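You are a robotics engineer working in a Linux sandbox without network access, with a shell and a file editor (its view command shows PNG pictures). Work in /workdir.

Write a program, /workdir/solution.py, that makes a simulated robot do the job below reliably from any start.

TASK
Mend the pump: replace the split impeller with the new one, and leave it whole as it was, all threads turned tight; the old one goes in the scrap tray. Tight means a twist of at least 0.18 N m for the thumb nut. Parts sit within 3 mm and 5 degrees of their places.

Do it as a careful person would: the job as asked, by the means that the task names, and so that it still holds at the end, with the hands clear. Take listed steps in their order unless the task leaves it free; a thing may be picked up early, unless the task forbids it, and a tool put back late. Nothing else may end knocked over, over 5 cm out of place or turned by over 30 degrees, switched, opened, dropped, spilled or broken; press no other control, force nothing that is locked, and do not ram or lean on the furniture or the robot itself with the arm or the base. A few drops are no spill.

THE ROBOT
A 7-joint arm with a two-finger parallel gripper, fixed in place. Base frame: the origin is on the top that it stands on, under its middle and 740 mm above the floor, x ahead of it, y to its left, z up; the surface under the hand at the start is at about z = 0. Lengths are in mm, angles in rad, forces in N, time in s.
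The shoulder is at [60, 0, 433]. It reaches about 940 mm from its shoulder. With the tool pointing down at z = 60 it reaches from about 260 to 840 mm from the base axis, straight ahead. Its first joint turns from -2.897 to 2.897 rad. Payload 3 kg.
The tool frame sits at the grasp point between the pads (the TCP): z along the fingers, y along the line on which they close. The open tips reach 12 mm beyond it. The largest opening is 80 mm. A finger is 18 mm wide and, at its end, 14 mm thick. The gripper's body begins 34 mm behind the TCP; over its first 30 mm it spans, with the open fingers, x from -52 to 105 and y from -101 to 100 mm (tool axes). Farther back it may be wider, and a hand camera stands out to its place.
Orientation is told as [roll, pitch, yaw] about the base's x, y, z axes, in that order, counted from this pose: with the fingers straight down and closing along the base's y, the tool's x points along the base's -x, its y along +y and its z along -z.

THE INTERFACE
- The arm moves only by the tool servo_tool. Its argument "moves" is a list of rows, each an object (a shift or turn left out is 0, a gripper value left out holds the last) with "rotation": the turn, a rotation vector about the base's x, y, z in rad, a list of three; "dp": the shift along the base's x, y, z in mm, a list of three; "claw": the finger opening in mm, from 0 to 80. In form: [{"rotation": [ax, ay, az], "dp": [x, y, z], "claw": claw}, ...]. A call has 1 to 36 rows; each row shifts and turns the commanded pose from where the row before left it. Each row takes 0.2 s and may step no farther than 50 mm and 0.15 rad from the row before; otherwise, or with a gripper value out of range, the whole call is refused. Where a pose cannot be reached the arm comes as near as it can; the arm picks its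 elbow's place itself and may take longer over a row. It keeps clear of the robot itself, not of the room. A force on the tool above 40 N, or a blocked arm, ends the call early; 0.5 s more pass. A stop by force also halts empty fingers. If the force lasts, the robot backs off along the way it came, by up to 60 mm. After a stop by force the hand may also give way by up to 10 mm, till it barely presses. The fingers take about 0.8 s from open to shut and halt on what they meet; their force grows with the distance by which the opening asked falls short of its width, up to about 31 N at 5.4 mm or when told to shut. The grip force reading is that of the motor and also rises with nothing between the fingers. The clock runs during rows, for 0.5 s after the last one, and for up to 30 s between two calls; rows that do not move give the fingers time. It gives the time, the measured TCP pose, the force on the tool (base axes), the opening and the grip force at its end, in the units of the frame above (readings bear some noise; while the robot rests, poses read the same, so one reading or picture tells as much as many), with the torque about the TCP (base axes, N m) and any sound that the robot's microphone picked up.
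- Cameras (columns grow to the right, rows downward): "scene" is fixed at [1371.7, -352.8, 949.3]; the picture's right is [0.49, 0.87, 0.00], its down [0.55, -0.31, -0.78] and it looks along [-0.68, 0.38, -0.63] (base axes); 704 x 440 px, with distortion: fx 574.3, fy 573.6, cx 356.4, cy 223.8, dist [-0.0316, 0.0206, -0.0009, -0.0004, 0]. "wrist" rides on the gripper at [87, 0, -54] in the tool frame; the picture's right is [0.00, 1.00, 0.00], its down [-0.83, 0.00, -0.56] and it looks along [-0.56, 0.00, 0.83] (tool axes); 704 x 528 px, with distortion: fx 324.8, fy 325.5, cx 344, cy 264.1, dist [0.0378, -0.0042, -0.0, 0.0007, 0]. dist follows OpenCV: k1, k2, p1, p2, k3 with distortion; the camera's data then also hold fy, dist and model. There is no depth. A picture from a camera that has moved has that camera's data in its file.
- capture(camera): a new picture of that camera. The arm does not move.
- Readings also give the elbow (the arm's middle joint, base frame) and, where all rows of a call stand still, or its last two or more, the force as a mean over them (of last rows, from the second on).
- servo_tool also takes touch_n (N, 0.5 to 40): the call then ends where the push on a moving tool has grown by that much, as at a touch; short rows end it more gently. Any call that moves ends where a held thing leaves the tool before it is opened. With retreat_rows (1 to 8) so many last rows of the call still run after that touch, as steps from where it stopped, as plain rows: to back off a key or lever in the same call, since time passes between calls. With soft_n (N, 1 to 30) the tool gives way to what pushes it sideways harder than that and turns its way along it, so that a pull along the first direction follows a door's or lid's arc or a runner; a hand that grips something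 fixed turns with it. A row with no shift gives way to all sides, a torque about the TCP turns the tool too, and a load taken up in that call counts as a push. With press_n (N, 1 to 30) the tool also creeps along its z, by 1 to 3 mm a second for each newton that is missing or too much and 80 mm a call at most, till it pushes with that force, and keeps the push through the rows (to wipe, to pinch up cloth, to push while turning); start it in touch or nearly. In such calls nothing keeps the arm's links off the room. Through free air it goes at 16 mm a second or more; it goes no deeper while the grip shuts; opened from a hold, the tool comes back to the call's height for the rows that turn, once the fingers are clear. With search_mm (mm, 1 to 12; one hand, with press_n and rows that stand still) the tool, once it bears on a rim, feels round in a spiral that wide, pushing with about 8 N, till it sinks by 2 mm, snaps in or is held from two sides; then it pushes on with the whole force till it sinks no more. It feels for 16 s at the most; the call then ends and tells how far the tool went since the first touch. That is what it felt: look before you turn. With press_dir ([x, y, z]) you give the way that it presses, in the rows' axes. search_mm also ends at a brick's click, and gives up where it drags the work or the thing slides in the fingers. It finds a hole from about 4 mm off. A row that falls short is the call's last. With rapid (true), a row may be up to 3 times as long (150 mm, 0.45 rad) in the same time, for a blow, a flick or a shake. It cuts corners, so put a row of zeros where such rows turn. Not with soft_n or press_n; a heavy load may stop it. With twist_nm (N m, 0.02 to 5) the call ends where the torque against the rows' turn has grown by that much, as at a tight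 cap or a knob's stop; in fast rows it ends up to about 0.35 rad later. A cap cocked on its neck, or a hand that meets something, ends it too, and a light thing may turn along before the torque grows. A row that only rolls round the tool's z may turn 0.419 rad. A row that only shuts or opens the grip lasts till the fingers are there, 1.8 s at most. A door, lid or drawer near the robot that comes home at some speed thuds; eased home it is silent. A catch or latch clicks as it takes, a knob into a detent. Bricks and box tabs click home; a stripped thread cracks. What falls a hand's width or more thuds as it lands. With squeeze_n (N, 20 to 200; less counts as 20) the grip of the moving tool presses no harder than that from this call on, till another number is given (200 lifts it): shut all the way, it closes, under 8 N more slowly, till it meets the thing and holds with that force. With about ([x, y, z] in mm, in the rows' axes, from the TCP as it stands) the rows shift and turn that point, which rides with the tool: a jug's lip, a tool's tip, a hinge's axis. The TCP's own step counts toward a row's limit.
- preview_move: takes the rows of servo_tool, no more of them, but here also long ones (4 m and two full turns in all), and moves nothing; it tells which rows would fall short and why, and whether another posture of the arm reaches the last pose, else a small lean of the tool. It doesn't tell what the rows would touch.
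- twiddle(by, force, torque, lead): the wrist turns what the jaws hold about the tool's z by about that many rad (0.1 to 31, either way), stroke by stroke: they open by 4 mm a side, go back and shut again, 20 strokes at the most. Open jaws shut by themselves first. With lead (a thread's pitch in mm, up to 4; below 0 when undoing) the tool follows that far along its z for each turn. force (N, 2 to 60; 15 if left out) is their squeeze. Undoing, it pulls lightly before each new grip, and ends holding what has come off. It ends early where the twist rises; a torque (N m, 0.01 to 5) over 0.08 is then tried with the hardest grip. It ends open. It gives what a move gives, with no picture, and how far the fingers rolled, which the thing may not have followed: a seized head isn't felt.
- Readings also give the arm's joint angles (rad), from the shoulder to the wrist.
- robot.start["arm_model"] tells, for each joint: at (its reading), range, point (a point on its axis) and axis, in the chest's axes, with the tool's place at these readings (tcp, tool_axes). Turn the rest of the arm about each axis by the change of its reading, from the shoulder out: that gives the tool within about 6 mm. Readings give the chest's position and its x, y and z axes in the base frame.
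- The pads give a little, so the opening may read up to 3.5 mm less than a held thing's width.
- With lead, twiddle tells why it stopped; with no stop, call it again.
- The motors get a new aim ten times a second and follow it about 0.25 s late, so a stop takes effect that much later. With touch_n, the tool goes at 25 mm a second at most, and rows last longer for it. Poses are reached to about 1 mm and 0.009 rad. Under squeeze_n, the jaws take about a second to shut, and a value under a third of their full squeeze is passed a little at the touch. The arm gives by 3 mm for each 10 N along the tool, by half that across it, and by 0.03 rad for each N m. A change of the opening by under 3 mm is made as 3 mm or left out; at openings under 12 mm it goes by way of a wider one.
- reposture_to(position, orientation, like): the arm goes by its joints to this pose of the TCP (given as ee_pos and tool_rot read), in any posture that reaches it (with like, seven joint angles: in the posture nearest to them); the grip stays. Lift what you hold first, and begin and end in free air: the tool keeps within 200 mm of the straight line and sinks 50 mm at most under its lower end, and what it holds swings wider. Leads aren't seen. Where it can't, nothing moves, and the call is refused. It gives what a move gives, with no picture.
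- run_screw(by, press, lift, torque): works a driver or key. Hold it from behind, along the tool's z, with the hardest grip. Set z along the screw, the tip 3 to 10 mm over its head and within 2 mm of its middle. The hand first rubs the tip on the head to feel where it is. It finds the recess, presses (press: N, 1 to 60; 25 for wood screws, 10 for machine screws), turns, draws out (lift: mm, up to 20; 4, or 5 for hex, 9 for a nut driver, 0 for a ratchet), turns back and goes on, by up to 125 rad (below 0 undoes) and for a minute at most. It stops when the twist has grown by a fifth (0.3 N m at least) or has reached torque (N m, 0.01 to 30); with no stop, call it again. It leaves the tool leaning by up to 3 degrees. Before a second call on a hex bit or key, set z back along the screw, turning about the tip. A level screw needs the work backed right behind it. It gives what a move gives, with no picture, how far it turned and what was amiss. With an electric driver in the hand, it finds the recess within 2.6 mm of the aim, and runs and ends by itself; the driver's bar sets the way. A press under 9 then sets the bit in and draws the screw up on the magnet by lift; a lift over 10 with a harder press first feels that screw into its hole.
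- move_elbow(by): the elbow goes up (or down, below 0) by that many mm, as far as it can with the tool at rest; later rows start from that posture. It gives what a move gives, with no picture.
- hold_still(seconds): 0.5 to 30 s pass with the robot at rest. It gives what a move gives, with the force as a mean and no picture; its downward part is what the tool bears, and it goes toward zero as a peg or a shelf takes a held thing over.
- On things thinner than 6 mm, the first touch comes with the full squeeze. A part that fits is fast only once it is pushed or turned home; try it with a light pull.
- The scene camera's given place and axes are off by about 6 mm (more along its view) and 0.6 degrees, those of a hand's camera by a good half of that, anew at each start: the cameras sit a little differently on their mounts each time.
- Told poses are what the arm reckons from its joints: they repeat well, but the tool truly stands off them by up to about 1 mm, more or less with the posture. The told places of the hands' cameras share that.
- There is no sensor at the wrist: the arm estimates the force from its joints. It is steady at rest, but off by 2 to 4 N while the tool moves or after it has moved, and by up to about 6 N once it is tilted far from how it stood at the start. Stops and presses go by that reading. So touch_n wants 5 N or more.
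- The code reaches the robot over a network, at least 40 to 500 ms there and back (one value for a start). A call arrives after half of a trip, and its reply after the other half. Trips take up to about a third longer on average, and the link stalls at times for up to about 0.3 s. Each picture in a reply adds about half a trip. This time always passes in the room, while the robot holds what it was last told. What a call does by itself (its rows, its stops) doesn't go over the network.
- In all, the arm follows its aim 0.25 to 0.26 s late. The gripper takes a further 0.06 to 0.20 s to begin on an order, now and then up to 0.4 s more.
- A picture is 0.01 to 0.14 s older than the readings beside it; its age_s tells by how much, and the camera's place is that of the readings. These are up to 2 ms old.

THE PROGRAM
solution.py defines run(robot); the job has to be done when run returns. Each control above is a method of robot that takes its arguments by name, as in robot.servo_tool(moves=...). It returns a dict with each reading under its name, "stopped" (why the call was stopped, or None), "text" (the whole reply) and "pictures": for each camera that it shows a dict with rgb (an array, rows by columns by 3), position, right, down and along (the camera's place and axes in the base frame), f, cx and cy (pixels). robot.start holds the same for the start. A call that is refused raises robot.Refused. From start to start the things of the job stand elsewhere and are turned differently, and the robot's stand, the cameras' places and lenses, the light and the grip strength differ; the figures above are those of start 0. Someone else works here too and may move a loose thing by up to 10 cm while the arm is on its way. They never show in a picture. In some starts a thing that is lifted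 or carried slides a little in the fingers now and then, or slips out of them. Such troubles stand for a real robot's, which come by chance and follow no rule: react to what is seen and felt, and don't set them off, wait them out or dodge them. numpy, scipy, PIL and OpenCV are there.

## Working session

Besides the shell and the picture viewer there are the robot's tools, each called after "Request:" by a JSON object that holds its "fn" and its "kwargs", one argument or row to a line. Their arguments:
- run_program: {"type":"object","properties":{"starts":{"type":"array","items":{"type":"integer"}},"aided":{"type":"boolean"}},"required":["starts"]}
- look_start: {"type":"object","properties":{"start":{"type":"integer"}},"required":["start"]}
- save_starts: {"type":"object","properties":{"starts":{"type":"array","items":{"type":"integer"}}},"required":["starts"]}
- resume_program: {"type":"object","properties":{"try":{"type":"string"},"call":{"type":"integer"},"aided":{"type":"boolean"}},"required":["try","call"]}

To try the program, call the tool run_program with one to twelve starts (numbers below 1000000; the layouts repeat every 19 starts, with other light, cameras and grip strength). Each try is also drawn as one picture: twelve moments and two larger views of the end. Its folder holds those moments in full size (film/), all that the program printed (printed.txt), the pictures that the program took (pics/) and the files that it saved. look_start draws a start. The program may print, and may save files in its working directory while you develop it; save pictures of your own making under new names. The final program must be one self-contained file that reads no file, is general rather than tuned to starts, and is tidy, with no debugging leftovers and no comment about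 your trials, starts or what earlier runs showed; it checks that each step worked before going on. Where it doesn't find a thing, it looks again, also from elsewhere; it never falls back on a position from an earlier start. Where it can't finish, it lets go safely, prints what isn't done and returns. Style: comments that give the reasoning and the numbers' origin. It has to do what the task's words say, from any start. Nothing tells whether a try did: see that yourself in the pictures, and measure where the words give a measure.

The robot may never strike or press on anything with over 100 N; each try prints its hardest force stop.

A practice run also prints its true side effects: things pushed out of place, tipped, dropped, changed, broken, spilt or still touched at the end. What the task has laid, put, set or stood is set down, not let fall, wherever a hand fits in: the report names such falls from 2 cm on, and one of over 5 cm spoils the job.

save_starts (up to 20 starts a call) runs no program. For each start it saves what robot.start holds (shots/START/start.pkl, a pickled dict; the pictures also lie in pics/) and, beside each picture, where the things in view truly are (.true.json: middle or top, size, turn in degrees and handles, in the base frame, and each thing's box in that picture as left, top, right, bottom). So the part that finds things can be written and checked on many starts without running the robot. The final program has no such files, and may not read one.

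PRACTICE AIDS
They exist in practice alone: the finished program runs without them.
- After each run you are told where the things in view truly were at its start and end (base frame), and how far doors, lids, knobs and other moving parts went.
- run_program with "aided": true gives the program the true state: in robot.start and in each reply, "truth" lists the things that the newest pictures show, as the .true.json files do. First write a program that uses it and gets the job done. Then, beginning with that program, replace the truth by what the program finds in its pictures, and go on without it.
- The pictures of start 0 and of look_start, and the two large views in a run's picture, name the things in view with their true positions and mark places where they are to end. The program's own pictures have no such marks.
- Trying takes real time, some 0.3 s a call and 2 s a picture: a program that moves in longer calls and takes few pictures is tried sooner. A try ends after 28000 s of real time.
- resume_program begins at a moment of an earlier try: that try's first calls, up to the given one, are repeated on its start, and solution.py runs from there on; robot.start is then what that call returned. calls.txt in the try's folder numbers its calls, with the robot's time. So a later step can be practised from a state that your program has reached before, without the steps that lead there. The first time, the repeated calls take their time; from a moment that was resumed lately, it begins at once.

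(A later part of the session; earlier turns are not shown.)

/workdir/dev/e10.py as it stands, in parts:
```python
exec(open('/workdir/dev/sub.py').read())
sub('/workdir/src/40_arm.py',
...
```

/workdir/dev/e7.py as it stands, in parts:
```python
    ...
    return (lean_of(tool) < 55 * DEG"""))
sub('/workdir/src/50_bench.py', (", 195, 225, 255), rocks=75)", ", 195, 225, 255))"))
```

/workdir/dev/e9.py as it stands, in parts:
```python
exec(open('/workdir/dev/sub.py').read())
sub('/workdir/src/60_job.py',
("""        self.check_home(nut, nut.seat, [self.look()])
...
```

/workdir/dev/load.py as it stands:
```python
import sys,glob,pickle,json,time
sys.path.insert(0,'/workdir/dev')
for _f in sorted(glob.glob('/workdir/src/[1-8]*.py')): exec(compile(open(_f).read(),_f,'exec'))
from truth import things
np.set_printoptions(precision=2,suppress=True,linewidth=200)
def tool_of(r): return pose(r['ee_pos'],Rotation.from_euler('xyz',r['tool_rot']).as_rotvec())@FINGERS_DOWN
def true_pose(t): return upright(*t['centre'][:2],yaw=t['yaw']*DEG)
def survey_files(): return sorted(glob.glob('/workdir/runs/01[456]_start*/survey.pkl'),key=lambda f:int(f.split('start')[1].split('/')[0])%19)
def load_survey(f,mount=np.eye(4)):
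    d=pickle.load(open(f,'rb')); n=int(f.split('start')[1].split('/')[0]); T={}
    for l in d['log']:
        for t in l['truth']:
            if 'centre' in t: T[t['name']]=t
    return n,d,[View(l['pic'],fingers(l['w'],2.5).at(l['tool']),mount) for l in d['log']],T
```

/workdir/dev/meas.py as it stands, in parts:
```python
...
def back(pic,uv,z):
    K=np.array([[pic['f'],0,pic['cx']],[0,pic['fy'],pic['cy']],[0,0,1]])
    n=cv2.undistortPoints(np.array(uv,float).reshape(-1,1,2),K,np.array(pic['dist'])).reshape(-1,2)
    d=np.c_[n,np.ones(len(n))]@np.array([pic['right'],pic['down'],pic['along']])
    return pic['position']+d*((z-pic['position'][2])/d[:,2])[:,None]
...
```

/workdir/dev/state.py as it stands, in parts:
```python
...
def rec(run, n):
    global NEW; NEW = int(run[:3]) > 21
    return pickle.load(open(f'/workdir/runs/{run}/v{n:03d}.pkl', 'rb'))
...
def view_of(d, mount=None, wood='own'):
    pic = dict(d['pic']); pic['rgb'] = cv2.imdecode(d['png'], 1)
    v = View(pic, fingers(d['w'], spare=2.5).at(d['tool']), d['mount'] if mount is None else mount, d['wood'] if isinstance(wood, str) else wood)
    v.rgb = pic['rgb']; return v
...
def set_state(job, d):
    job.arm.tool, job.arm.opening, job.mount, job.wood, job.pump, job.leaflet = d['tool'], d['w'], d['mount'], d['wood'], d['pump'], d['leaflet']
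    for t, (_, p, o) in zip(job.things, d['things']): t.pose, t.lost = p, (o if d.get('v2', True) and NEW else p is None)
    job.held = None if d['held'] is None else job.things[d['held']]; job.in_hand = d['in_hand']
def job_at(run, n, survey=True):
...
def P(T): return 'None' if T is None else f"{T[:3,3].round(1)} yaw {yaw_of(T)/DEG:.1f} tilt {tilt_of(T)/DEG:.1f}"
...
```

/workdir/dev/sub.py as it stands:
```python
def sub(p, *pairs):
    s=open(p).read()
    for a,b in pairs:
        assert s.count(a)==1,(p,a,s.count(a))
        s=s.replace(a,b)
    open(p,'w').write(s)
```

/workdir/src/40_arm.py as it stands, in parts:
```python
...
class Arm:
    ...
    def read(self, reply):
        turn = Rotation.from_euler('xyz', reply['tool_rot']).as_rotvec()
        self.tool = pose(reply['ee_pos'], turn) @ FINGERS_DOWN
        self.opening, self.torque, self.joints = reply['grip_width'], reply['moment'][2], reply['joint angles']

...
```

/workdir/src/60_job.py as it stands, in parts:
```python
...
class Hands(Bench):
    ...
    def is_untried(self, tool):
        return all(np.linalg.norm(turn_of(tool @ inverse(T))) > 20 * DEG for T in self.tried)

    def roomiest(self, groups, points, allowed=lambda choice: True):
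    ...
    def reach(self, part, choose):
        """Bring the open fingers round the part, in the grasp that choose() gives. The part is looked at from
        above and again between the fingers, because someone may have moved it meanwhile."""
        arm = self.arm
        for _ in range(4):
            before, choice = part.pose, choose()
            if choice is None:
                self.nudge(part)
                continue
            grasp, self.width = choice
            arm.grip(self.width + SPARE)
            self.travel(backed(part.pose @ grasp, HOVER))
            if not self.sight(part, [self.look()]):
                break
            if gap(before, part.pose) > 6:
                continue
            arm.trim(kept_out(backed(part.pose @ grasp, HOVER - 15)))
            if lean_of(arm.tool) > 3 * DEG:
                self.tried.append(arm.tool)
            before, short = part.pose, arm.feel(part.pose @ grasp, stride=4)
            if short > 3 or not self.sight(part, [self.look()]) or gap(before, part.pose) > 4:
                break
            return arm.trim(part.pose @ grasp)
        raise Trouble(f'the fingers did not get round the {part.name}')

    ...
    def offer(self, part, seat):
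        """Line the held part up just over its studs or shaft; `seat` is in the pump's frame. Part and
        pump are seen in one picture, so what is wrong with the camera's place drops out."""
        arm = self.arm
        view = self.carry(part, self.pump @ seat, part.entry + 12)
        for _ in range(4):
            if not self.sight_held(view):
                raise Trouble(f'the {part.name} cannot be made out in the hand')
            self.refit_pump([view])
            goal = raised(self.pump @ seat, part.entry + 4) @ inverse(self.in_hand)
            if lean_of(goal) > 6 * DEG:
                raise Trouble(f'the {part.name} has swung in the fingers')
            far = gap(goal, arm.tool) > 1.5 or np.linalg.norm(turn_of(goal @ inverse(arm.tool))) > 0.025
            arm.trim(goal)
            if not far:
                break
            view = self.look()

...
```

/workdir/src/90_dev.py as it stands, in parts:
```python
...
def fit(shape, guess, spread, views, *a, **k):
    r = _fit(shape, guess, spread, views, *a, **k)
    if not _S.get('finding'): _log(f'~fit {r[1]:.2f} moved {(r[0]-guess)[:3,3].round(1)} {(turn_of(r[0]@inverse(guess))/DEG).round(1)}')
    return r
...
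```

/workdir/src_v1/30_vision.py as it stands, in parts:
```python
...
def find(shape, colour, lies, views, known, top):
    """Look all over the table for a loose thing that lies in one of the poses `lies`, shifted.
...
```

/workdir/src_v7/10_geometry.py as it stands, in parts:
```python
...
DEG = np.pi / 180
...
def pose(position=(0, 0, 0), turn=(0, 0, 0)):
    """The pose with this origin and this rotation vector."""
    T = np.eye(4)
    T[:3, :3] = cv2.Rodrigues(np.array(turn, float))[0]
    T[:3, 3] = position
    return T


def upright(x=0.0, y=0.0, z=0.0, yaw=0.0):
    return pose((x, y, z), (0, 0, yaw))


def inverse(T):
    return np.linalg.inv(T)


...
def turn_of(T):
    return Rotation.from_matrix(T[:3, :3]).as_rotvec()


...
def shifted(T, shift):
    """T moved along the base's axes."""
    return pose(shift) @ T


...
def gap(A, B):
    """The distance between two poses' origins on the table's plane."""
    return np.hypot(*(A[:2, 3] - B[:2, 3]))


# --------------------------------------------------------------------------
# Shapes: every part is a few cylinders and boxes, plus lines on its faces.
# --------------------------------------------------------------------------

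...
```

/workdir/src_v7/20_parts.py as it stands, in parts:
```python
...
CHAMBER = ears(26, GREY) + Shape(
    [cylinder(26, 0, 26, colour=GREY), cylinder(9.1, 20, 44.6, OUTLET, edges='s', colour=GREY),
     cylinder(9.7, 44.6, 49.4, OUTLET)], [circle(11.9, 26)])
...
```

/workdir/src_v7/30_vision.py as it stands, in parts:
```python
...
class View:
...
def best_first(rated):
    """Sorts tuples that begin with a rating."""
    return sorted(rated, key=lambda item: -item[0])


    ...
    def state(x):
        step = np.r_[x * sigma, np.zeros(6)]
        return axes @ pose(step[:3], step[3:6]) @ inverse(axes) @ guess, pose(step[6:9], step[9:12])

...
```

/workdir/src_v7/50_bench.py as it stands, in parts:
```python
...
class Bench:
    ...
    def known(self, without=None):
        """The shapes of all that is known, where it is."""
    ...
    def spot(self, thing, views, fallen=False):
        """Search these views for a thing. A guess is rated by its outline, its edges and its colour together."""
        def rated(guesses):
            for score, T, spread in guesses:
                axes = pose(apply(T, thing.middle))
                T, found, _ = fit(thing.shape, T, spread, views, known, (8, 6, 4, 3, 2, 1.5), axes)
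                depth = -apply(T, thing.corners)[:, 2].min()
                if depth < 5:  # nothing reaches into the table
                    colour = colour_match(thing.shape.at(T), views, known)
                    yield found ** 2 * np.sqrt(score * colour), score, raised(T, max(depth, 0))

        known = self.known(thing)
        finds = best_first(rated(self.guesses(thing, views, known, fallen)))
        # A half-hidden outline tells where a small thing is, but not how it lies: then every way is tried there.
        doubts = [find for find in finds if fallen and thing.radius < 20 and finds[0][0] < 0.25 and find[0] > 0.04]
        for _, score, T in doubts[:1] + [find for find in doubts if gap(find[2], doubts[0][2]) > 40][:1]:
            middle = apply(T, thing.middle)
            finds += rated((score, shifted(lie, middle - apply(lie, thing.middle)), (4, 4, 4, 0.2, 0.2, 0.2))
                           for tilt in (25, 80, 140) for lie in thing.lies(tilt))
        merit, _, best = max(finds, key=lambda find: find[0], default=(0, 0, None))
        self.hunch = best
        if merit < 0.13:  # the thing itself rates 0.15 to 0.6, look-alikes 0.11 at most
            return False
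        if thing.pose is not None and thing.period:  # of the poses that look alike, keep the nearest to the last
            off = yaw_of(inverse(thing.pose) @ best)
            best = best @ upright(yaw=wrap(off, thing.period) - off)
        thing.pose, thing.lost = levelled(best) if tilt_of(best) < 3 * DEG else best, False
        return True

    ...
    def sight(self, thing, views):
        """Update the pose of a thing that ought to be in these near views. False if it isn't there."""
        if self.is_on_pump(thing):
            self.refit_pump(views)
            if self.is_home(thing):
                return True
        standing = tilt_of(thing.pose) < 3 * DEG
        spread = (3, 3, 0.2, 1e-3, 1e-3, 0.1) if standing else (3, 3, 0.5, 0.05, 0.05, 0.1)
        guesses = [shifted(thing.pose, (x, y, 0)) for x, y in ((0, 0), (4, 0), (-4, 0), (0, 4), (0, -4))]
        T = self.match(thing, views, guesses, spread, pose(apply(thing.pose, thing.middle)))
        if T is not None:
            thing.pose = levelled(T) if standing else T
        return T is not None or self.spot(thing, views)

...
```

```bash
cd /workdir && grep -n "SPOT pump chamber" runs/046_start228/log.txt | cut -c1-250; L=$(grep -n "SPOT pump chamber" runs/046_start228/log.txt | head -1 | cut -d: -f1); sed -n "$((L-22)),$((L+50))p" runs/046_start228/log.txt | cut -c1-200
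```

```text
384:      SPOT pump chamber views 1 fallen False -> True [335.5 190.7   0.1] yaw 35.0 tilt 0.0 cpu 0.9 | T [341.0, 195.0, 13.0] yaw 41.0 tilt 0
406:      SPOT pump chamber views 1 fallen False -> True [335.4 190.8   0.1] yaw -139.0 tilt 0.0 cpu 0.9 | T [341.0, 195.0, 13.0] yaw 41.0 tilt 0
472:      SPOT pump chamber views 1 fallen False -> True [392.2 199.2   0. ] yaw 76.8 tilt 0.0 cpu 0.8 | T [394.0, 206.0, 13.0] yaw 77.0 tilt 0
      >176  4 [ 0.1  0.  45. ]  -> [549.1, 144.2, 143.6] [0.0, 0.002, 1.046] w 31.0 F [-0.7, 1.6, -2.1] Mz 0.02 q3 0.099 q5 -0.126 q7 -0.668
      LOOK 34 (call 177) T: new impeller [550.0, 144.0] z [73.0, 95.0] yaw 121.0 tilt 0
    check_home(new impeller, [ 0.  0. 73.] yaw 60.0 tilt 0.0, (.)) call 177 t 398.9
      ~fit 0.72 moved [-0.   0.  -0.1] [ 0. -0.  0.]
        ~fit 0.69 moved [ 0.  -0.1 -0.3] [ 0.1 -0.   0.5]
        ~fit 0.70 moved [-0.  -0.1  0. ] [ 0.  -0.1 -0. ]
        ~fit 0.49 moved [ 0.1 -0.1  0.5] [-0.  0. -1.]
        ~fit 0.47 moved [ 0.  -0.   0.8] [-0.   0.   0.6]
      match(new impeller) -> [549.9 145.2  71.9] yaw 60.4 tilt 0.1
put_on(pump chamber) call 177 t 398.9
  pick(pump chamber, ([549.9 145.4  69.1] yaw -0.0 tilt 0.0)) call 177 t 398.9
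    reach(pump chamber, .) call 177 t 398.9
      choose_grasp(pump chamber) -> [ 0.  0. 22.] yaw -135.0 tilt 180.0 w 52
      >178  1 [0. 0. 0.]  -> [549.1, 144.2, 143.4] [0.0, 0.002, 1.046] w 69.1 F [-0.8, 1.5, -2.1] Mz 0.03 q3 0.099 q5 -0.126 q7 -0.668
      >179  13 [-164.2   60.3  -76.5]  -> [385.9, 205.4, 66.9] [0.005, 0.004, 1.485] w 69.1 F [-0.2, 2.9, 1.2] Mz 0.33 q3 -0.021 q5 -0.394 q7 -0.613
      LOOK 35 (call 180) T: pump chamber [341.0, 195.0] z [0.0, 26.0] yaw 41.0 tilt 0
        ~fit 0.13 moved [ 1.  -0.5  0. ] [ 0.  -0.  -0.9]
        ~fit 0.07 moved [-1.5 -0.  -0. ] [-0.  -0.   0.2]
        ~fit 0.07 moved [ 0.5  0.5 -0. ] [-0.  -0.  -0.6]
        ~fit 0.10 moved [ 0.2  0.  -0. ] [ 0.  -0.   0.1]
        ~fit 0.09 moved [1.5 1.2 0. ] [ 0.  -0.  -0.3]
      match(pump chamber) -> None
      SPOT pump chamber views 1 fallen False -> True [335.5 190.7   0.1] yaw 35.0 tilt 0.0 cpu 0.9 | T [341.0, 195.0, 13.0] yaw 41.0 tilt 0
      choose_grasp(pump chamber) -> [ 0.  0. 22.] yaw -135.0 tilt 180.0 w 52
      >181  1 [0. 0. 0.]  -> [385.9, 205.3, 67.0] [0.005, 0.004, 1.485] w 69.1 F [-0.2, 2.9, 1.2] Mz 0.33 q3 -0.021 q5 -0.393 q7 -0.614
      >182  8 [-50.4 -14.6   0.1]  -> [335.3, 190.0, 66.8] [0.0, -0.004, 1.4] w 69.1 F [-1.2, 2.8, 0.0] Mz 0.06 q3 -0.112 q5 -0.354 q7 -0.511
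      LOOK 36 (call 183) T: pump chamber [341.0, 195.0] z [0.0, 26.0] yaw 41.0 tilt 0
        ~fit 0.43 moved [-0.1 -0.2 -0.1] [-0. -0. -1.]
        ~fit 0.33 moved [-1.8  0.   0. ] [ 0. -0.  3.]
        ~fit 0.28 moved [ 1.2  0.1 -0. ] [-0.  -0.   1.8]
        ~fit 0.19 moved [-0.2 -1.8  0. ] [0.  0.  1.5]
        ~fit 0.43 moved [-0.   3.8 -0.1] [-0.   0.  -0.4]
      match(pump chamber) -> [335.4 190.5  -0.1] yaw 34.0 tilt 0.0
      >184  3 [  0.1   0.5 -14.9]  -> [335.7, 190.4, 52.7] [0.0, -0.003, 1.382] w 69.1 F [0.3, 0.6, 0.9] Mz 0.05 q3 -0.117 q5 -0.339 q7 -0.499
      >185  3 [-0.3  0.1 -0.8]  -> [334.8, 191.2, 51.5] [0.002, 0.005, 1.374] w 69.1 F [-0.3, 1.4, 0.9] Mz 0.24 q3 -0.117 q5 -0.33 q7 -0.49
      >186  3 [ 0.6 -0.7  0.4]  -> [336.0, 190.6, 51.7] [-0.005, 0.0, 1.379] w 69.1 F [-0.7, 1.6, -0.3] Mz 0.04 q3 -0.126 q5 -0.33 q7 -0.496
      >187  8 [ -0.6  -0.1 -29.8] {'touch_n': 12} -> [334.8, 190.3, 22.3] [0.003, -0.002, 1.379] w 69.1 F [0.3, 2.6, 0.3] Mz 0.23 q3 -0.122 q5 -0.325 q7 -0.496
      LOOK 37 (call 188) T: pump chamber [341.0, 195.0] z [0.0, 26.0] yaw 41.0 tilt 0
        ~fit 0.40 moved [-0.1  0.1 -0.1] [0.  0.  0.6]
        ~fit 0.29 moved [-0.9 -0.2 -0. ] [-0.   0.   2.4]
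        ~fit 0.23 moved [-0.   0.4  0. ] [ 0.  -0.   1.5]
        ~fit 0.39 moved [-0.1 -3.9 -0.1] [0.  0.  0.6]
        ~fit 0.19 moved [ 0.5  1.4 -0. ] [-0.   0.   0.4]
      match(pump chamber) -> None
      SPOT pump chamber views 1 fallen False -> True [335.4 190.8   0.1] yaw -139.0 tilt 0.0 cpu 0.9 | T [341.0, 195.0, 13.0] yaw 41.0 tilt 0
      >189  24 [ 0.6  0.5 -0.2]  -> [334.3, 190.6, 22.0] [0.0, 0.003, -1.641] w 69.1 F [-1.5, 3.5, -0.7] Mz 0.2 q3 0.41 q5 1.009 q7 1.304
      >190  3 [1.1 0.2 0.1]  -> [335.8, 191.0, 22.0] [0.0, 0.003, -1.639] w 69.1 F [-0.2, 0.8, 0.0] Mz 0.23 q3 0.405 q5 1.012 q7 1.3
    >191  1 [0. 0. 0.]  -> [335.7, 190.6, 22.2] [-0.003, -0.003, -1.639] w 50.0 F [1.2, 3.4, -1.0] Mz 0.09 q3 0.387 q5 1.031 q7 1.295
    >192  3 [ 0.  0. 10.] {'touch_n': 16} -> [335.8, 190.3, 32.4] [-0.003, -0.003, -1.639] w 50.0 F [-1.1, 0.2, -2.3] Mz 0.04 q3 0.372 q5 1.058 q7 1.288
  choose_goal((([549.9 145.4  69.1] yaw -0.0 tilt 0.0))) -> [549.9 145.4  69.1] yaw -0.0 tilt 0.0
  seat(pump chamber, [ 0.  0. 70.] yaw -0.0 tilt 0.0) call 192 t 426.4
    offer(pump chamber, [ 0.  0. 70.] yaw -0.0 tilt 0.0) call 192 t 426.4
      carry(pump chamber, [549.9 145.4  69.1] yaw -0.0 tilt 0.0, 56.50) call 192 t 426.4
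        >193  32 [214.  -44.6 115.3]  -> [551.0, 147.2, 147.5] [0.0, -0.002, 0.789] w 50.0 F [-1.1, 2.3, -1.6] Mz 0.18 q3 -0.066 q5 0.082 q7 -0.559
        LOOK 38 (call 194) T: pump chamber [555.0, 153.0] z [125.0, 152.0] yaw 60.0 tilt 0
        ~fit 0.42 moved [ 0.7  1.4 -0.8] [ 0.4 -0.3  0.5]
        ~fit 0.25 moved [0.3 0.7 1.3] [-0.1  0.1  0.1]
        ~fit 0.24 moved [1.4 0.6 0.8] [ 0.7 -0.7 -0.8]
        ~fit 0.41 moved [-1.9 -1.2 -1. ] [ 0.4 -0.4  0.8]
        ~fit 0.20 moved [ 0.4  0.9 -2. ] [ 0.2 -0.2  0.1]
        ~fit 0.22 moved [ 0.8  0.7 -0. ] [ 1.6 -1.6 -0.1]
        ~fit 0.26 moved [-0.9  0.5  0.8] [ 0.3 -0.3  0.9]
        ~fit 0.22 moved [-1.1 -0.5  0.2] [-0.8  0.8  0.4]
        ~fit 0.24 moved [-2.7 -2.2  0.7] [-1.7  1.7 -0.6]
        ~fit 0.27 moved [-0.1  0.2 -0.5] [-0.5  0.5  1.6]
        ~fit 0.30 moved [ 1.   1.7 -1.5] [ 0.1 -0.1  1.8]
        ~fit 0.28 moved [0.2 0.5 1.4] [ 1.4 -1.4  1.5]
        ~fit 0.26 moved [ 1.   1.8 -1.5] [ 0.2 -0.1  2.1]
      match(pump chamber) -> None
      IN HAND [ 0.3 -0.2 22.1] change [0. 0. 0.] [0. 0. 0.]
      !! TROUBLE the pump chamber cannot be made out in the hand
back_off(pump chamber) call 194 t 433.8
  >195  7 [-0.  -0.  32.5] {'touch_n': 20} -> [551.2, 146.8, 179.6] [0.0, -0.002, 0.79] w 50.0 F [-0.8, 1.6, -2.6] Mz 0.04 q3 -0.077 q5 0.066 q7 -0.546
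```

```bash
cd /workdir && cat > dev/e11.py <<'EOF'
exec(open('/workdir/dev/sub.py').read())
sub('/workdir/src/10_geometry.py',
("""    return np.hypot(*(A[:2, 3] - B[:2, 3]))
""", """    return np.hypot(*(A[:2, 3] - B[:2, 3]))


def angle_between(A, B):
    return np.linalg.norm(turn_of(A @ inverse(B)))
"""))
sub('/workdir/src/50_bench.py',
("""        merit, _, best = max(finds, key=lambda find: find[0], default=(0, 0, None))
""", """        # The fit mends a spin of only a few degrees, and nothing but the outlet tells the chamber's front from its back.
        for _, score, T in best_first(finds)[:1] if thing.period else []:
            finds += rated((score, T @ upright(yaw=(spin + half) * DEG), (2, 2, 0.7, 0.01, 0.01, 0.1))
                           for spin in (-8, -4, 0, 4, 8) for half in (0, 180)[:1 + (thing is self.chamber)])
        merit, _, best = max(finds, key=lambda find: find[0], default=(0, 0, None))
"""),
("""        guesses = [shifted(thing.pose, (x, y, 0)) for x, y in ((0, 0), (4, 0), (-4, 0), (0, 4), (0, -4))]
""", """        guesses = ([shifted(thing.pose, (x, y, 0)) for x, y in ((0, 0), (4, 0), (-4, 0), (0, 4), (0, -4))]
                   + [thing.pose @ upright(yaw=spin * DEG) for spin in (7, -7, 14, -14) if thing.period])
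"""))
sub('/workdir/src/60_job.py',
("""        return all(np.linalg.norm(turn_of(tool @ inverse(T))) > 20 * DEG for T in self.tried)
""", """        return all(angle_between(tool, T) > 20 * DEG for T in self.tried)
"""),
("""        above and again between the fingers, because someone may have moved it meanwhile.\"\"\"
        arm = self.arm
""", """        above and again between the fingers, because someone may have moved it meanwhile.\"\"\"
        def has_moved(by):
            return gap(before, part.pose) > by or angle_between(before, part.pose) > 12 * DEG

        arm = self.arm
"""),
("""            if gap(before, part.pose) > 6:
""", """            if has_moved(6):
"""),
(""" or gap(before, part.pose) > 4:
""", """ or has_moved(4):
"""),
("""np.linalg.norm(turn_of(goal @ inverse(arm.tool))) > 0.025""", """angle_between(goal, arm.tool) > 0.025"""))
EOF
cp -r src src_v8 && python3 dev/e11.py && grep -n "linalg.norm(turn_of" src/*.py; awk 'length>120 {print FILENAME": "FNR}' src/[1-8]*.py; cat src/40_arm.py
```

```text
src/10_geometry.py:92:    return np.linalg.norm(turn_of(A @ inverse(B)))
src/40_arm.py:149:        if stopped or np.linalg.norm(off[:3, 3]) > 20 or np.linalg.norm(turn_of(off)) > 0.15:
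src/50_bench.py: 311


# --------------------------------------------------------------------------
# Moving
# --------------------------------------------------------------------------

class Trouble(Exception):
    """A step did not go as it should."""


class DeadEnd(Trouble):
    """And there is no use in trying it again."""


SHOULDER = np.array([60.0, 0.0, 433.0])
# The hand's twist is its yaw against the direction in which the arm points. The last joint
# lets it go from -2.08 to 3.65 rad; 0.3 is kept free at each end for the elbow's wandering.
TWIST_MIDDLE, TWIST_SPAN = 0.785, 2.56
NEAR, FAR = 330.0, 720.0  # between these radii from the shoulder the hand can point down at any height used
HIGH = 380.0  # at this height of the TCP the hand clears everything, the 265 mm tall leaflet too
LOW = 180.0  # and at this one, a load clears the pump
CRAMPED = -6.0  # the least clearance() that is taken where there is no better
STILL = {'dp': [0, 0, 0]}


def stance(tool):
    """A tool pose as (radius, direction, height, twist, lean about x, lean about y).
    Going evenly from one twist to another never leads through the last joint's stop."""
    x, y, _ = tool[:3, 3] - SHOULDER
    lean = np.cross((0, 0, 1), -tool[:3, 2]) / np.sinc(lean_of(tool) / np.pi)
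    direction = np.arctan2(y, x)
    twist = yaw_of(pose(turn=-lean) @ tool @ FINGERS_DOWN) - direction
    return np.array([np.hypot(x, y), direction, tool[2, 3], wrap(twist - TWIST_MIDDLE) + TWIST_MIDDLE, *lean[:2]])


def twist_of(tool):
    return stance(tool)[3]


def bearing(place):
    """The radius and direction of a place, seen from the shoulder."""
    return stance(pose(place) @ FINGERS_DOWN)[:2]


def tool_at(radius, direction, height, twist, lean_x=0.0, lean_y=0.0):
    at = SHOULDER[0] + radius * np.cos(direction), radius * np.sin(direction), height
    return pose(at, (lean_x, lean_y, 0)) @ upright(yaw=direction + twist) @ FINGERS_DOWN


def wrist_of(tool):
    """The wrist's middle: by the arm's model, 207 mm behind the TCP and 88 mm in toward the robot."""
    along = tool[:3, 2]
    outward = np.cross(along, np.cross((0, 0, 1), tool[:3, 3] - SHOULDER))
    return tool[:3, 3] - 207 * along - 88 * outward / np.linalg.norm(outward)


def within_reach(tool):
    """The arm's two long links hold the wrist from 212 to 719 mm off the shoulder.
    Leaning by more than 55 degrees would bring the wrist down on the table."""
    return (lean_of(tool) < 55 * DEG and 200 < np.linalg.norm(wrist_of(tool) - SHOULDER) < 708
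            and abs(twist_of(tool) - TWIST_MIDDLE) < TWIST_SPAN)


def kept_out(tool):
    """The pose, moved outward if need be till its wrist is 216 mm off the shoulder. To come nearer,
    the arm would swing its elbow far to one side, and from there it may not find its way on."""
    x, y, z = wrist_of(tool) - SHOULDER
    lack = np.sqrt(max(216 ** 2 - z ** 2, 0)) - np.hypot(x, y)
    return shifted(tool, np.array([x, y, 0]) * max(lack, 0) / np.hypot(x, y))


def rows_along(poses, stride=40.0, turn=0.14):
    """servo_tool's rows through these poses: at most `stride` mm and `turn` rad each."""
    rows = []
    for a, b in zip(poses, poses[1:]):
        shift, rotation = b[:3, 3] - a[:3, 3], turn_of(b @ inverse(a))
        n = max(1, int(np.ceil(max(np.linalg.norm(shift) / stride, np.linalg.norm(rotation) / turn))))
        rows += [{'dp': list(shift / n), 'rotation': list(rotation / n)}] * n
    return rows


def between(A, B):
    """Poses on the way from A to B, about one row apart. The way is straight, so that it stays over
    the table, but where it would come nearer to the shoulder than NEAR, it bends round."""
    a, b = stance(A), stance(B)
    length = np.linalg.norm([b[0] - a[0], (b[1] - a[1]) * max(a[0], b[0]), b[2] - a[2]])
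    turn = abs(b[1] + b[3] - a[1] - a[3]) + np.linalg.norm(b[4:] - a[4:])
    n = max(1, int(np.ceil(max(length / 38, turn / 0.135))))
    way = np.linspace(a, b, n + 1)[1:]
    x, y, _ = (np.linspace(A[:3, 3], B[:3, 3], n + 1)[1:] - SHOULDER).T
    way[:, 0] = np.maximum(np.hypot(x, y), np.minimum(way[:, 0], NEAR))
    if abs(b[1] - a[1]) < 2.6:  # else the straight line passes close by the robot, or behind it
        way[:, 1] = np.arctan2(y, x)
    return [kept_out(tool_at(*c)) for c in way]


def clearance(tool, opening, points, load=NOTHING):
    """How much room the hand has to these points and to the table, beyond what it should have: 1.5 mm for
    the fingers and their load, whose places are known well, and 8 mm for the body and the wrist (3 mm to
    the table, which is known exactly). What the fingers lack counts fourfold, so that -6 still means clear."""
    near = points[np.abs(points - tool[:3, 3]).max(1) < 330]
    own = np.vstack([apply(inverse(tool), near), [0, 0, 500]])
    own = own[(np.abs(own[:, :2]).max(1) < 150) & (own[:, 2] > -330)]
    tips, wrist = fingers(opening), wrist_of(tool)
    low_tips, low_body = (apply(tool, shape.corners())[:, 2].min() for shape in (tips, PALM))
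    fine = min((tips + load).distance(own).min(), low_tips, low_body - 1.5) - 1.5
    round_wrist = min(np.linalg.norm(near - wrist, axis=1).min(initial=500) - 100, wrist[2] - 65)
    return min(4 * fine, min(PALM.distance(own).min(), round_wrist) - 8)


class Arm:
    def __init__(self, robot):
        self.robot = robot
        self.read(robot.start)

    def read(self, reply):
        turn = Rotation.from_euler('xyz', reply['tool_rot']).as_rotvec()
        self.tool = pose(reply['ee_pos'], turn) @ FINGERS_DOWN
        self.opening, self.torque, self.joints = reply['grip_width'], reply['moment'][2], reply['joint angles']

    def run(self, rows, **options):
        """Send rows, 36 a call. Returns why they were stopped, or None."""
        for k in range(0, len(rows), 36):
            try:
                reply = self.robot.servo_tool(moves=rows[k:k + 36], **options)
            except self.robot.Refused as refusal:
                raise Trouble(f'a move was refused ({refusal})')
            self.read(reply)
            if reply['stopped']:
                return reply['stopped']
        return None

    def can_reach(self, tool):
        """within_reach() is only rough for a leaning hand, so then the robot is asked."""
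        if lean_of(tool) < 0.3:
            return True
        above = raised(tool, 120)
        way = [self.tool] + between(self.tool, above)[2:-1:3] + [above, tool]
        return 'fall short' not in self.robot.preview_move(moves=rows_along(way, 1000, 3))['text']

    def follow(self, *legs, stride=40.0):
        """Go through free air along lists of poses, halting between them so that no corner is cut."""
        rows, last = [], self.tool
        for leg in filter(None, legs):
            rows += rows_along([last] + leg, stride) + [STILL]
            last = leg[-1]
        stopped = self.run(rows + [STILL])
        off = inverse(last) @ self.tool
        if stopped or np.linalg.norm(off[:3, 3]) > 20 or np.linalg.norm(turn_of(off)) > 0.15:
            raise Trouble(f'the arm did not get where it was sent ({stopped or "out of reach"})')

    def reset_posture(self, tool):
        """Go to a pose with the fingers down, in the posture of the start: the elbow on top, the wrist under it."""
        _, direction, _, twist, _, _ = stance(tool)
        try:
            self.read(self.robot.reposture_to(position=list(tool[:3, 3]), orientation=[0, 0, wrap(direction + twist)],
                                              like=[direction, 0, 0, 2.5, 0, 1, -twist]))
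        except self.robot.Refused as refusal:
            raise Trouble(f'the posture cannot be reset ({refusal})')

    def rise(self, by):
        self.follow(between(self.tool, raised(self.tool, by)))

    def trim(self, goal):
        """A short move that ends on the goal. The joints stick by up to 1 mm, so it is tried again."""
        for _ in range(3):
            self.follow([goal])
            if np.linalg.norm(self.tool[:3, 3] - goal[:3, 3]) < 0.6:
                break

    def feel(self, goal, stride=2.5, touch=12):
        """Go slowly toward the goal, and stop at a touch. The force reading wanders by 4 N while the
        arm moves, so less than 10 N would stop it in mid-air. Returns how far it fell short along its way."""
        way = goal[:3, 3] - self.tool[:3, 3]
        self.run(rows_along([self.tool, goal], stride), touch_n=touch)
        return (goal[:3, 3] - self.tool[:3, 3]) @ way / max(np.linalg.norm(way), 1e-6)

    def sink(self, goal, **options):
        """Lower a held part's bore over a pin, till a touch. If that comes more than 4 mm early, the part rides
        on the pin's tip: then the hand feels round for the bore with a light push. Returns whether it got down."""
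        if self.feel(goal, **options) < 4:
            return True
        self.run([STILL] * 5, press_n=8, search_mm=3)
        is_down = self.tool[2, 3] < goal[2, 3] + 4
        self.run([{'dp': [0, 0, 2.4]}])  # what the arm has given under that push
        return is_down

    def idle_torque(self):
        """What the torque about the vertical reads with nothing on the hand: up to 0.3 N m either way."""
        return self.robot.hold_still(seconds=2)['moment'][2]

    def grip(self, opening):
        self.run([{'claw': opening}])

    def roll(self, angle, rise=0.0, first=(), step=0.4, **options):
        """After the rows `first`, turn the hand about the vertical. A row that only rolls may turn 0.419 rad."""
        n = max(1, int(np.ceil(abs(angle) / step)))
        stopped = self.run(list(first) + [{'rotation': [0, 0, angle / n], 'dp': [0, 0, rise / n]}] * n, **options)
        if stopped:
            raise Trouble(f'the hand was stopped in turning ({stopped})')
```

```bash
cd /workdir && cat > dev/t228.py <<'EOF'
exec(open('/workdir/dev/state.py').read())
run='046_start228'
job=job_at(run,35)
for n in (35,36,37):
    d=rec(run,n); set_state(job,d); v=view_of(d)
    t=time.time(); p0=job.chamber.pose
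    ok=job.spot(job.chamber,[v]); print(n,'from',P(p0),'spot',ok,P(job.chamber.pose),round(time.time()-t,2))
    job.chamber.pose=p0
    ok=job.sight(job.chamber,[v]); print(n,'sight',ok,P(job.chamber.pose))
    print([ (s,round(fit(CHAMBER,job.chamber.pose@upright(yaw=s*DEG),(1,1,.2,1e-3,1e-3,.01),[v],job.known(job.chamber),(3,2,1.5))[1],2)) for s in (0,180)])
EOF
python3 dev/t228.py
```

```text
35 from [384.9 204.5  -0.1] yaw 40.1 tilt 0.0 spot True [335.5 190.7   0.1] yaw 41.2 tilt 0.0 1.49
35 sight True [335.5 190.7   0.1] yaw 41.2 tilt 0.0
[(0, np.float32(0.77)), (180, np.float32(0.64))]
36 from [335.5 190.7   0.1] yaw 35.0 tilt 0.0 spot True [335.6 191.2   0.3] yaw 41.1 tilt 0.0 1.38
36 sight True [335.5 190.6  -0.2] yaw 41.0 tilt 0.0
[(0, np.float32(0.76)), (180, np.float32(0.63))]
37 from [335.4 190.5  -0.1] yaw 34.0 tilt 0.0 spot True [335.5 190.8   0.1] yaw 41.0 tilt 0.0 1.48
37 sight True [335.4 190.6  -0.1] yaw 41.0 tilt 0.0
[(0, np.float32(0.64)), (180, np.float32(0.54))]
```

```bash
cd /workdir && cat > dev/e12.py <<'EOF'
exec(open('/workdir/dev/sub.py').read())
sub('/workdir/src/50_bench.py',
("""        # The fit mends a spin of only a few degrees, and nothing but the outlet tells the chamber's front from its back.
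        for _, score, T in best_first(finds)[:1] if thing.period else []:
            finds += rated((score, T @ upright(yaw=(spin + half) * DEG), (2, 2, 0.7, 0.01, 0.01, 0.1))
                           for spin in (-8, -4, 0, 4, 8) for half in (0, 180)[:1 + (thing is self.chamber)])
""", """        # A fit mends a spin of a few degrees only, and nothing but the outlet tells the chamber's front from its back.
        if finds and thing.period:
            _, score, T = best_first(finds)[0]
            finds += rated((score, T @ upright(yaw=(spin + half) * DEG), (2, 2, 0.7, 0.01, 0.01, 0.1))
                           for spin in (-8, -4, 0, 4, 8) for half in ((0, 180) if thing is self.chamber else (0,)))
"""))
EOF
python3 dev/e12.py; awk 'length>120 {print FILENAME": "FNR}' src/[1-8]*.py; ls dev | tr '\n' ' '; echo; cat src/90_dev.py; grep -h "SPOT" runs/04[0-6]_*/log.txt | wc -l
```

```text
a1.py a2.py a3.py a4.py a5.py a6.py a7.py a8.py b1.py b2.py cal.pkl cams.npy col.py collect.py dims.py e1.py e10.py e11.py e12.py e2.py e3.py e4.py e5.py e6.py e7.py e8.py e9.py lg.sh lib.py load.py m.png m2.png meas.py mkresume.py mont.py o0.txt o1.txt ov.py reg.py scene0.png scene1.png short.sh state.py stuck.pkl stuck.py stuck2.py stuck3.py stuck4.py stuck5.py stuckjobs.pkl study.py study1.txt study2.py study2.txt sub.py t1.py t10.py t11.py t12.py t13.py t14.py t174.py t2.py t228.py t3.py t4.py t5.py t6.py t7.py t8.py t9.py torq.py torq2.py tq.py tr.sh truth.py world.pkl wrist0.png wrist1.png yawq.py 


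# ======================= DEVELOPMENT LOGGING ONLY =======================
import pickle, time, traceback, functools
_L = open('log.txt', 'w'); _S = dict(depth=0, n=0, truth=[], job=None, calls=0, time=0)
np.set_printoptions(precision=2, suppress=True, linewidth=250)
def _log(*a): print('  ' * _S['depth'] + ' '.join(str(x) for x in a), file=_L, flush=True)
def _p(T): return 'None' if T is None else f"{T[:3,3].round(1)} yaw {yaw_of(T)/DEG:.1f} tilt {tilt_of(T)/DEG:.1f}"
def _short(a):
    if isinstance(a, Thing): return a.name
    if isinstance(a, Grasp): return f'{_p(a.pose)} w {a.width}'
    if isinstance(a, np.ndarray) and a.shape == (4, 4): return _p(a)
    if isinstance(a, (float, np.floating)): return f'{a:.2f}'
    if isinstance(a, (list, tuple)): return '(' + ','.join(_short(x) for x in a[:3]) + ')' if len(a) < 4 else f'[{len(a)}]'
    if isinstance(a, (int, str, bool, np.bool_, type(None))): return str(a)
    return '.'
def _trace(cls, name, quiet=False):
    f = getattr(cls, name)
    @functools.wraps(f)
    def g(self, *a, **k):
        if not quiet: _log(f'{name}({", ".join(_short(x) for x in a)}) call {_S["calls"]} t {_S["time"]}')
        _S['depth'] += 1
        try: r = f(self, *a, **k)
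        except Trouble as e:
            if not getattr(e, 'told', 0): _log('!! TROUBLE', e); e.told = 1
            raise
        finally: _S['depth'] -= 1
        if quiet: _log(f'{name}({", ".join(_short(x) for x in a[:1])}) ->', _short(r))
        return r
    setattr(cls, name, g)
for _n in 'survey search nudge reach pick carry let_go set_down park scrap offer check_home seat unscrew screw_on tighten take_off throw_out put_on back_off inspect leave'.split(): _trace(Job, _n)
for _n in 'stroke match choose_goal choose_grasp swing calibrate is_clear'.split(): _trace(Job, _n, True)
_fit = fit
def fit(shape, guess, spread, views, *a, **k):
    r = _fit(shape, guess, spread, views, *a, **k)
    if not _S.get('finding'): _log(f'~fit {r[1]:.2f} moved {(r[0]-guess)[:3,3].round(1)} {(turn_of(r[0]@inverse(guess))/DEG).round(1)}')
    return r
_spot = Bench.spot
def _spot2(self, thing, views, fallen=False):
    _S['finding'] = 1; t = time.process_time(); r = _spot(self, thing, views, fallen); _S['finding'] = 0
    _log(f'SPOT {thing.name} views {len(views)} fallen {fallen} ->', r, _p(thing.pose) if r else '', f'cpu {time.process_time()-t:.1f}',
         *[f"| T {x['centre']} yaw {x['yaw']} tilt {x.get('tilt')}" for x in _S['truth'] or [] if x['name'] == thing.name and 'centre' in x]); return r
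Bench.spot = _spot2
_look = Bench.look
def _look2(self, *a):
    v = _look(self, *a); _S['n'] += 1
    pic = dict(_S['pic']); ok, png = cv2.imencode('.png', pic.pop('rgb'))
    pickle.dump(dict(pic=pic, png=png, tool=self.arm.tool, w=self.arm.opening, mount=self.mount, wood=self.wood, truth=_S['truth'], pump=self.pump, leaflet=self.leaflet,
                     things=[(t.name, t.pose, t.lost) for t in self.things], held=self.things.index(self.held) if self.held else None, in_hand=self.in_hand), open(f'v{_S["n"]:03d}.pkl', 'wb'))
    tcp = self.arm.tool[:3, 3]
    near = sorted([t for t in _S['truth'] or [] if 'centre' in t], key=lambda t: np.linalg.norm(np.array(t['centre']) - tcp))[:1]
    _log(f'LOOK {_S["n"]} (call {_S["calls"]})', *[f"T: {t['name']} {t['centre'][:2]} z {t.get('foot_top_z')} yaw {t['yaw']} tilt {t.get('tilt')}" for t in near])
    return v
Bench.look = _look2
_held = Bench.sight_held
def _held2(self, view):
    a = self.in_hand; r = _held(self, view); b = self.in_hand
    _log('IN HAND', b[:3, 3].round(1), 'change', (b - a)[:3, 3].round(1), (turn_of(b @ inverse(a)) / DEG).round(1)); return r
Bench.sight_held = _held2
DROPS = 1
MODE = ''
_follow = Arm.follow
_rng = np.random.default_rng()
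_travel = Bench.travel
def _travel2(self, goal):
    _S['job'] = self; _S['armed'] = bool(self.held) and _S.get('drops', 0) < DROPS and _rng.random() < 0.3
    try: return _travel(self, goal)
    finally: _S['armed'] = False
def _follow2(self, *legs, stride=40.0):
    if _S.get('armed') and len(legs) >= 3:
        _S['armed'] = False; _S['drops'] = _S.get('drops', 0) + 1
        poses = [self.tool] + [p for leg in legs for p in leg]; rows = rows_along(poses, stride)
        k = int(_rng.integers(1, len(rows) + 1)); self.run(rows[:k] + [STILL, STILL])
        self.run([{'claw': self.opening + 6}]); self.run([{'claw': 0}, STILL, STILL, STILL])
        _log('TEST DROP', _S['job'].held.name, 'at', self.tool[:3, 3]); print('TEST DROP', _S['job'].held.name, self.tool[:3, 3].round())
        raise Trouble('test drop')
    return _follow(self, *legs, stride=stride)
Bench.travel, Arm.follow = _travel2, _follow2
_roll = Arm.roll
def _roll2(self, angle, *a, **k):
    _roll(self, angle, *a, **k)
    if abs(angle + 0.15) < 1e-6 and self.robot.start.get('truth'):
        T = [t for t in self.robot.capture(camera='wrist')['truth'] if t['name'] == 'thumb nut']
        _log('YAW', min(T, key=lambda t: np.linalg.norm(np.array(t['centre'][:2]) - self.tool[:2, 3]))['yaw'], 'Mz', self.torque)
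Arm.roll = _roll2
class _Robot:
    def __init__(self, robot): self.r, self.start, self.Refused = robot, robot.start, robot.Refused
    def __getattr__(self, name):
        def f(**k):
            o = getattr(self.r, name)(**k); _S['calls'] += 1
            if name == 'capture': _S['pic'] = o['pictures'][k['camera']]; _S['truth'] = o.get('truth'); return o
            if name == 'preview_move': _log('preview', o['text'][:100].replace('\n', ' ')); return o
            _S['time'] = o['time']; rows = k.get('moves', [])
            d = sum((np.array(r.get('dp', (0, 0, 0)), float) for r in rows), np.zeros(3))
            extra = [l for l in o['text'].split('\n') if l.startswith(('out of reach', 'heard', 'stopped')) or ':' not in l or 'search' in l or 'felt' in l]
            _log(f'>{_S["calls"]}', name if name != 'servo_tool' else '', len(rows), d.round(1), {a: b for a, b in k.items() if a != 'moves'} or '', '->', o['ee_pos'], o['tool_rot'], 'w', o['grip_width'], 'F', o['contact_force'], 'Mz', o['moment'][2],
                 'q3', o['joint angles'][2], 'q5', o['joint angles'][4], 'q7', o['joint angles'][6], *['## ' + e[:150] for e in extra])
            return o
        return f
_run = run
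def _right_test(robot):
    job = Job(robot); job.survey(); nut = job.nuts[0]
    job.persist(job.take_off, nut)
    def hold(part):
        if job.held is part: job.park(part)
        for _ in range(4):
            job.take(part)
            if lean_of(job.in_hand) < 5 * DEG: return
            job.park(part)
        raise Trouble('no straight hold')
    for part in (nut, nut, job.new):
        job.persist(hold, part)
        try:
            a = _rng.uniform(0, 6.28); place = job.pump[:3, 3] + _rng.uniform(40, 105) * np.array([np.cos(a), np.sin(a), 0])
            job.travel(tool_at(*job.station(place), 175, twist_of(job.arm.tool)))
            job.arm.run([{'claw': job.arm.opening + 6}]); job.arm.run([{'claw': 0}, STILL, STILL, STILL])
        except Trouble: pass
        _log('TEST DROP', part.name); job.back_off(part); job.search(part); print('DROP', part.name, _p(part.pose))
    job.persist(hold, job.new); job.park(job.new); job.persist(hold, nut); job.park(nut); print('righted'); job.leave()
if MODE == 'right': _run = _right_test
def run(robot):
    t = time.process_time()
    try: _run(_Robot(robot))
    except Exception: _log(traceback.format_exc()); print(traceback.format_exc()[-600:])
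    _log('cpu', time.process_time() - t)
246
```

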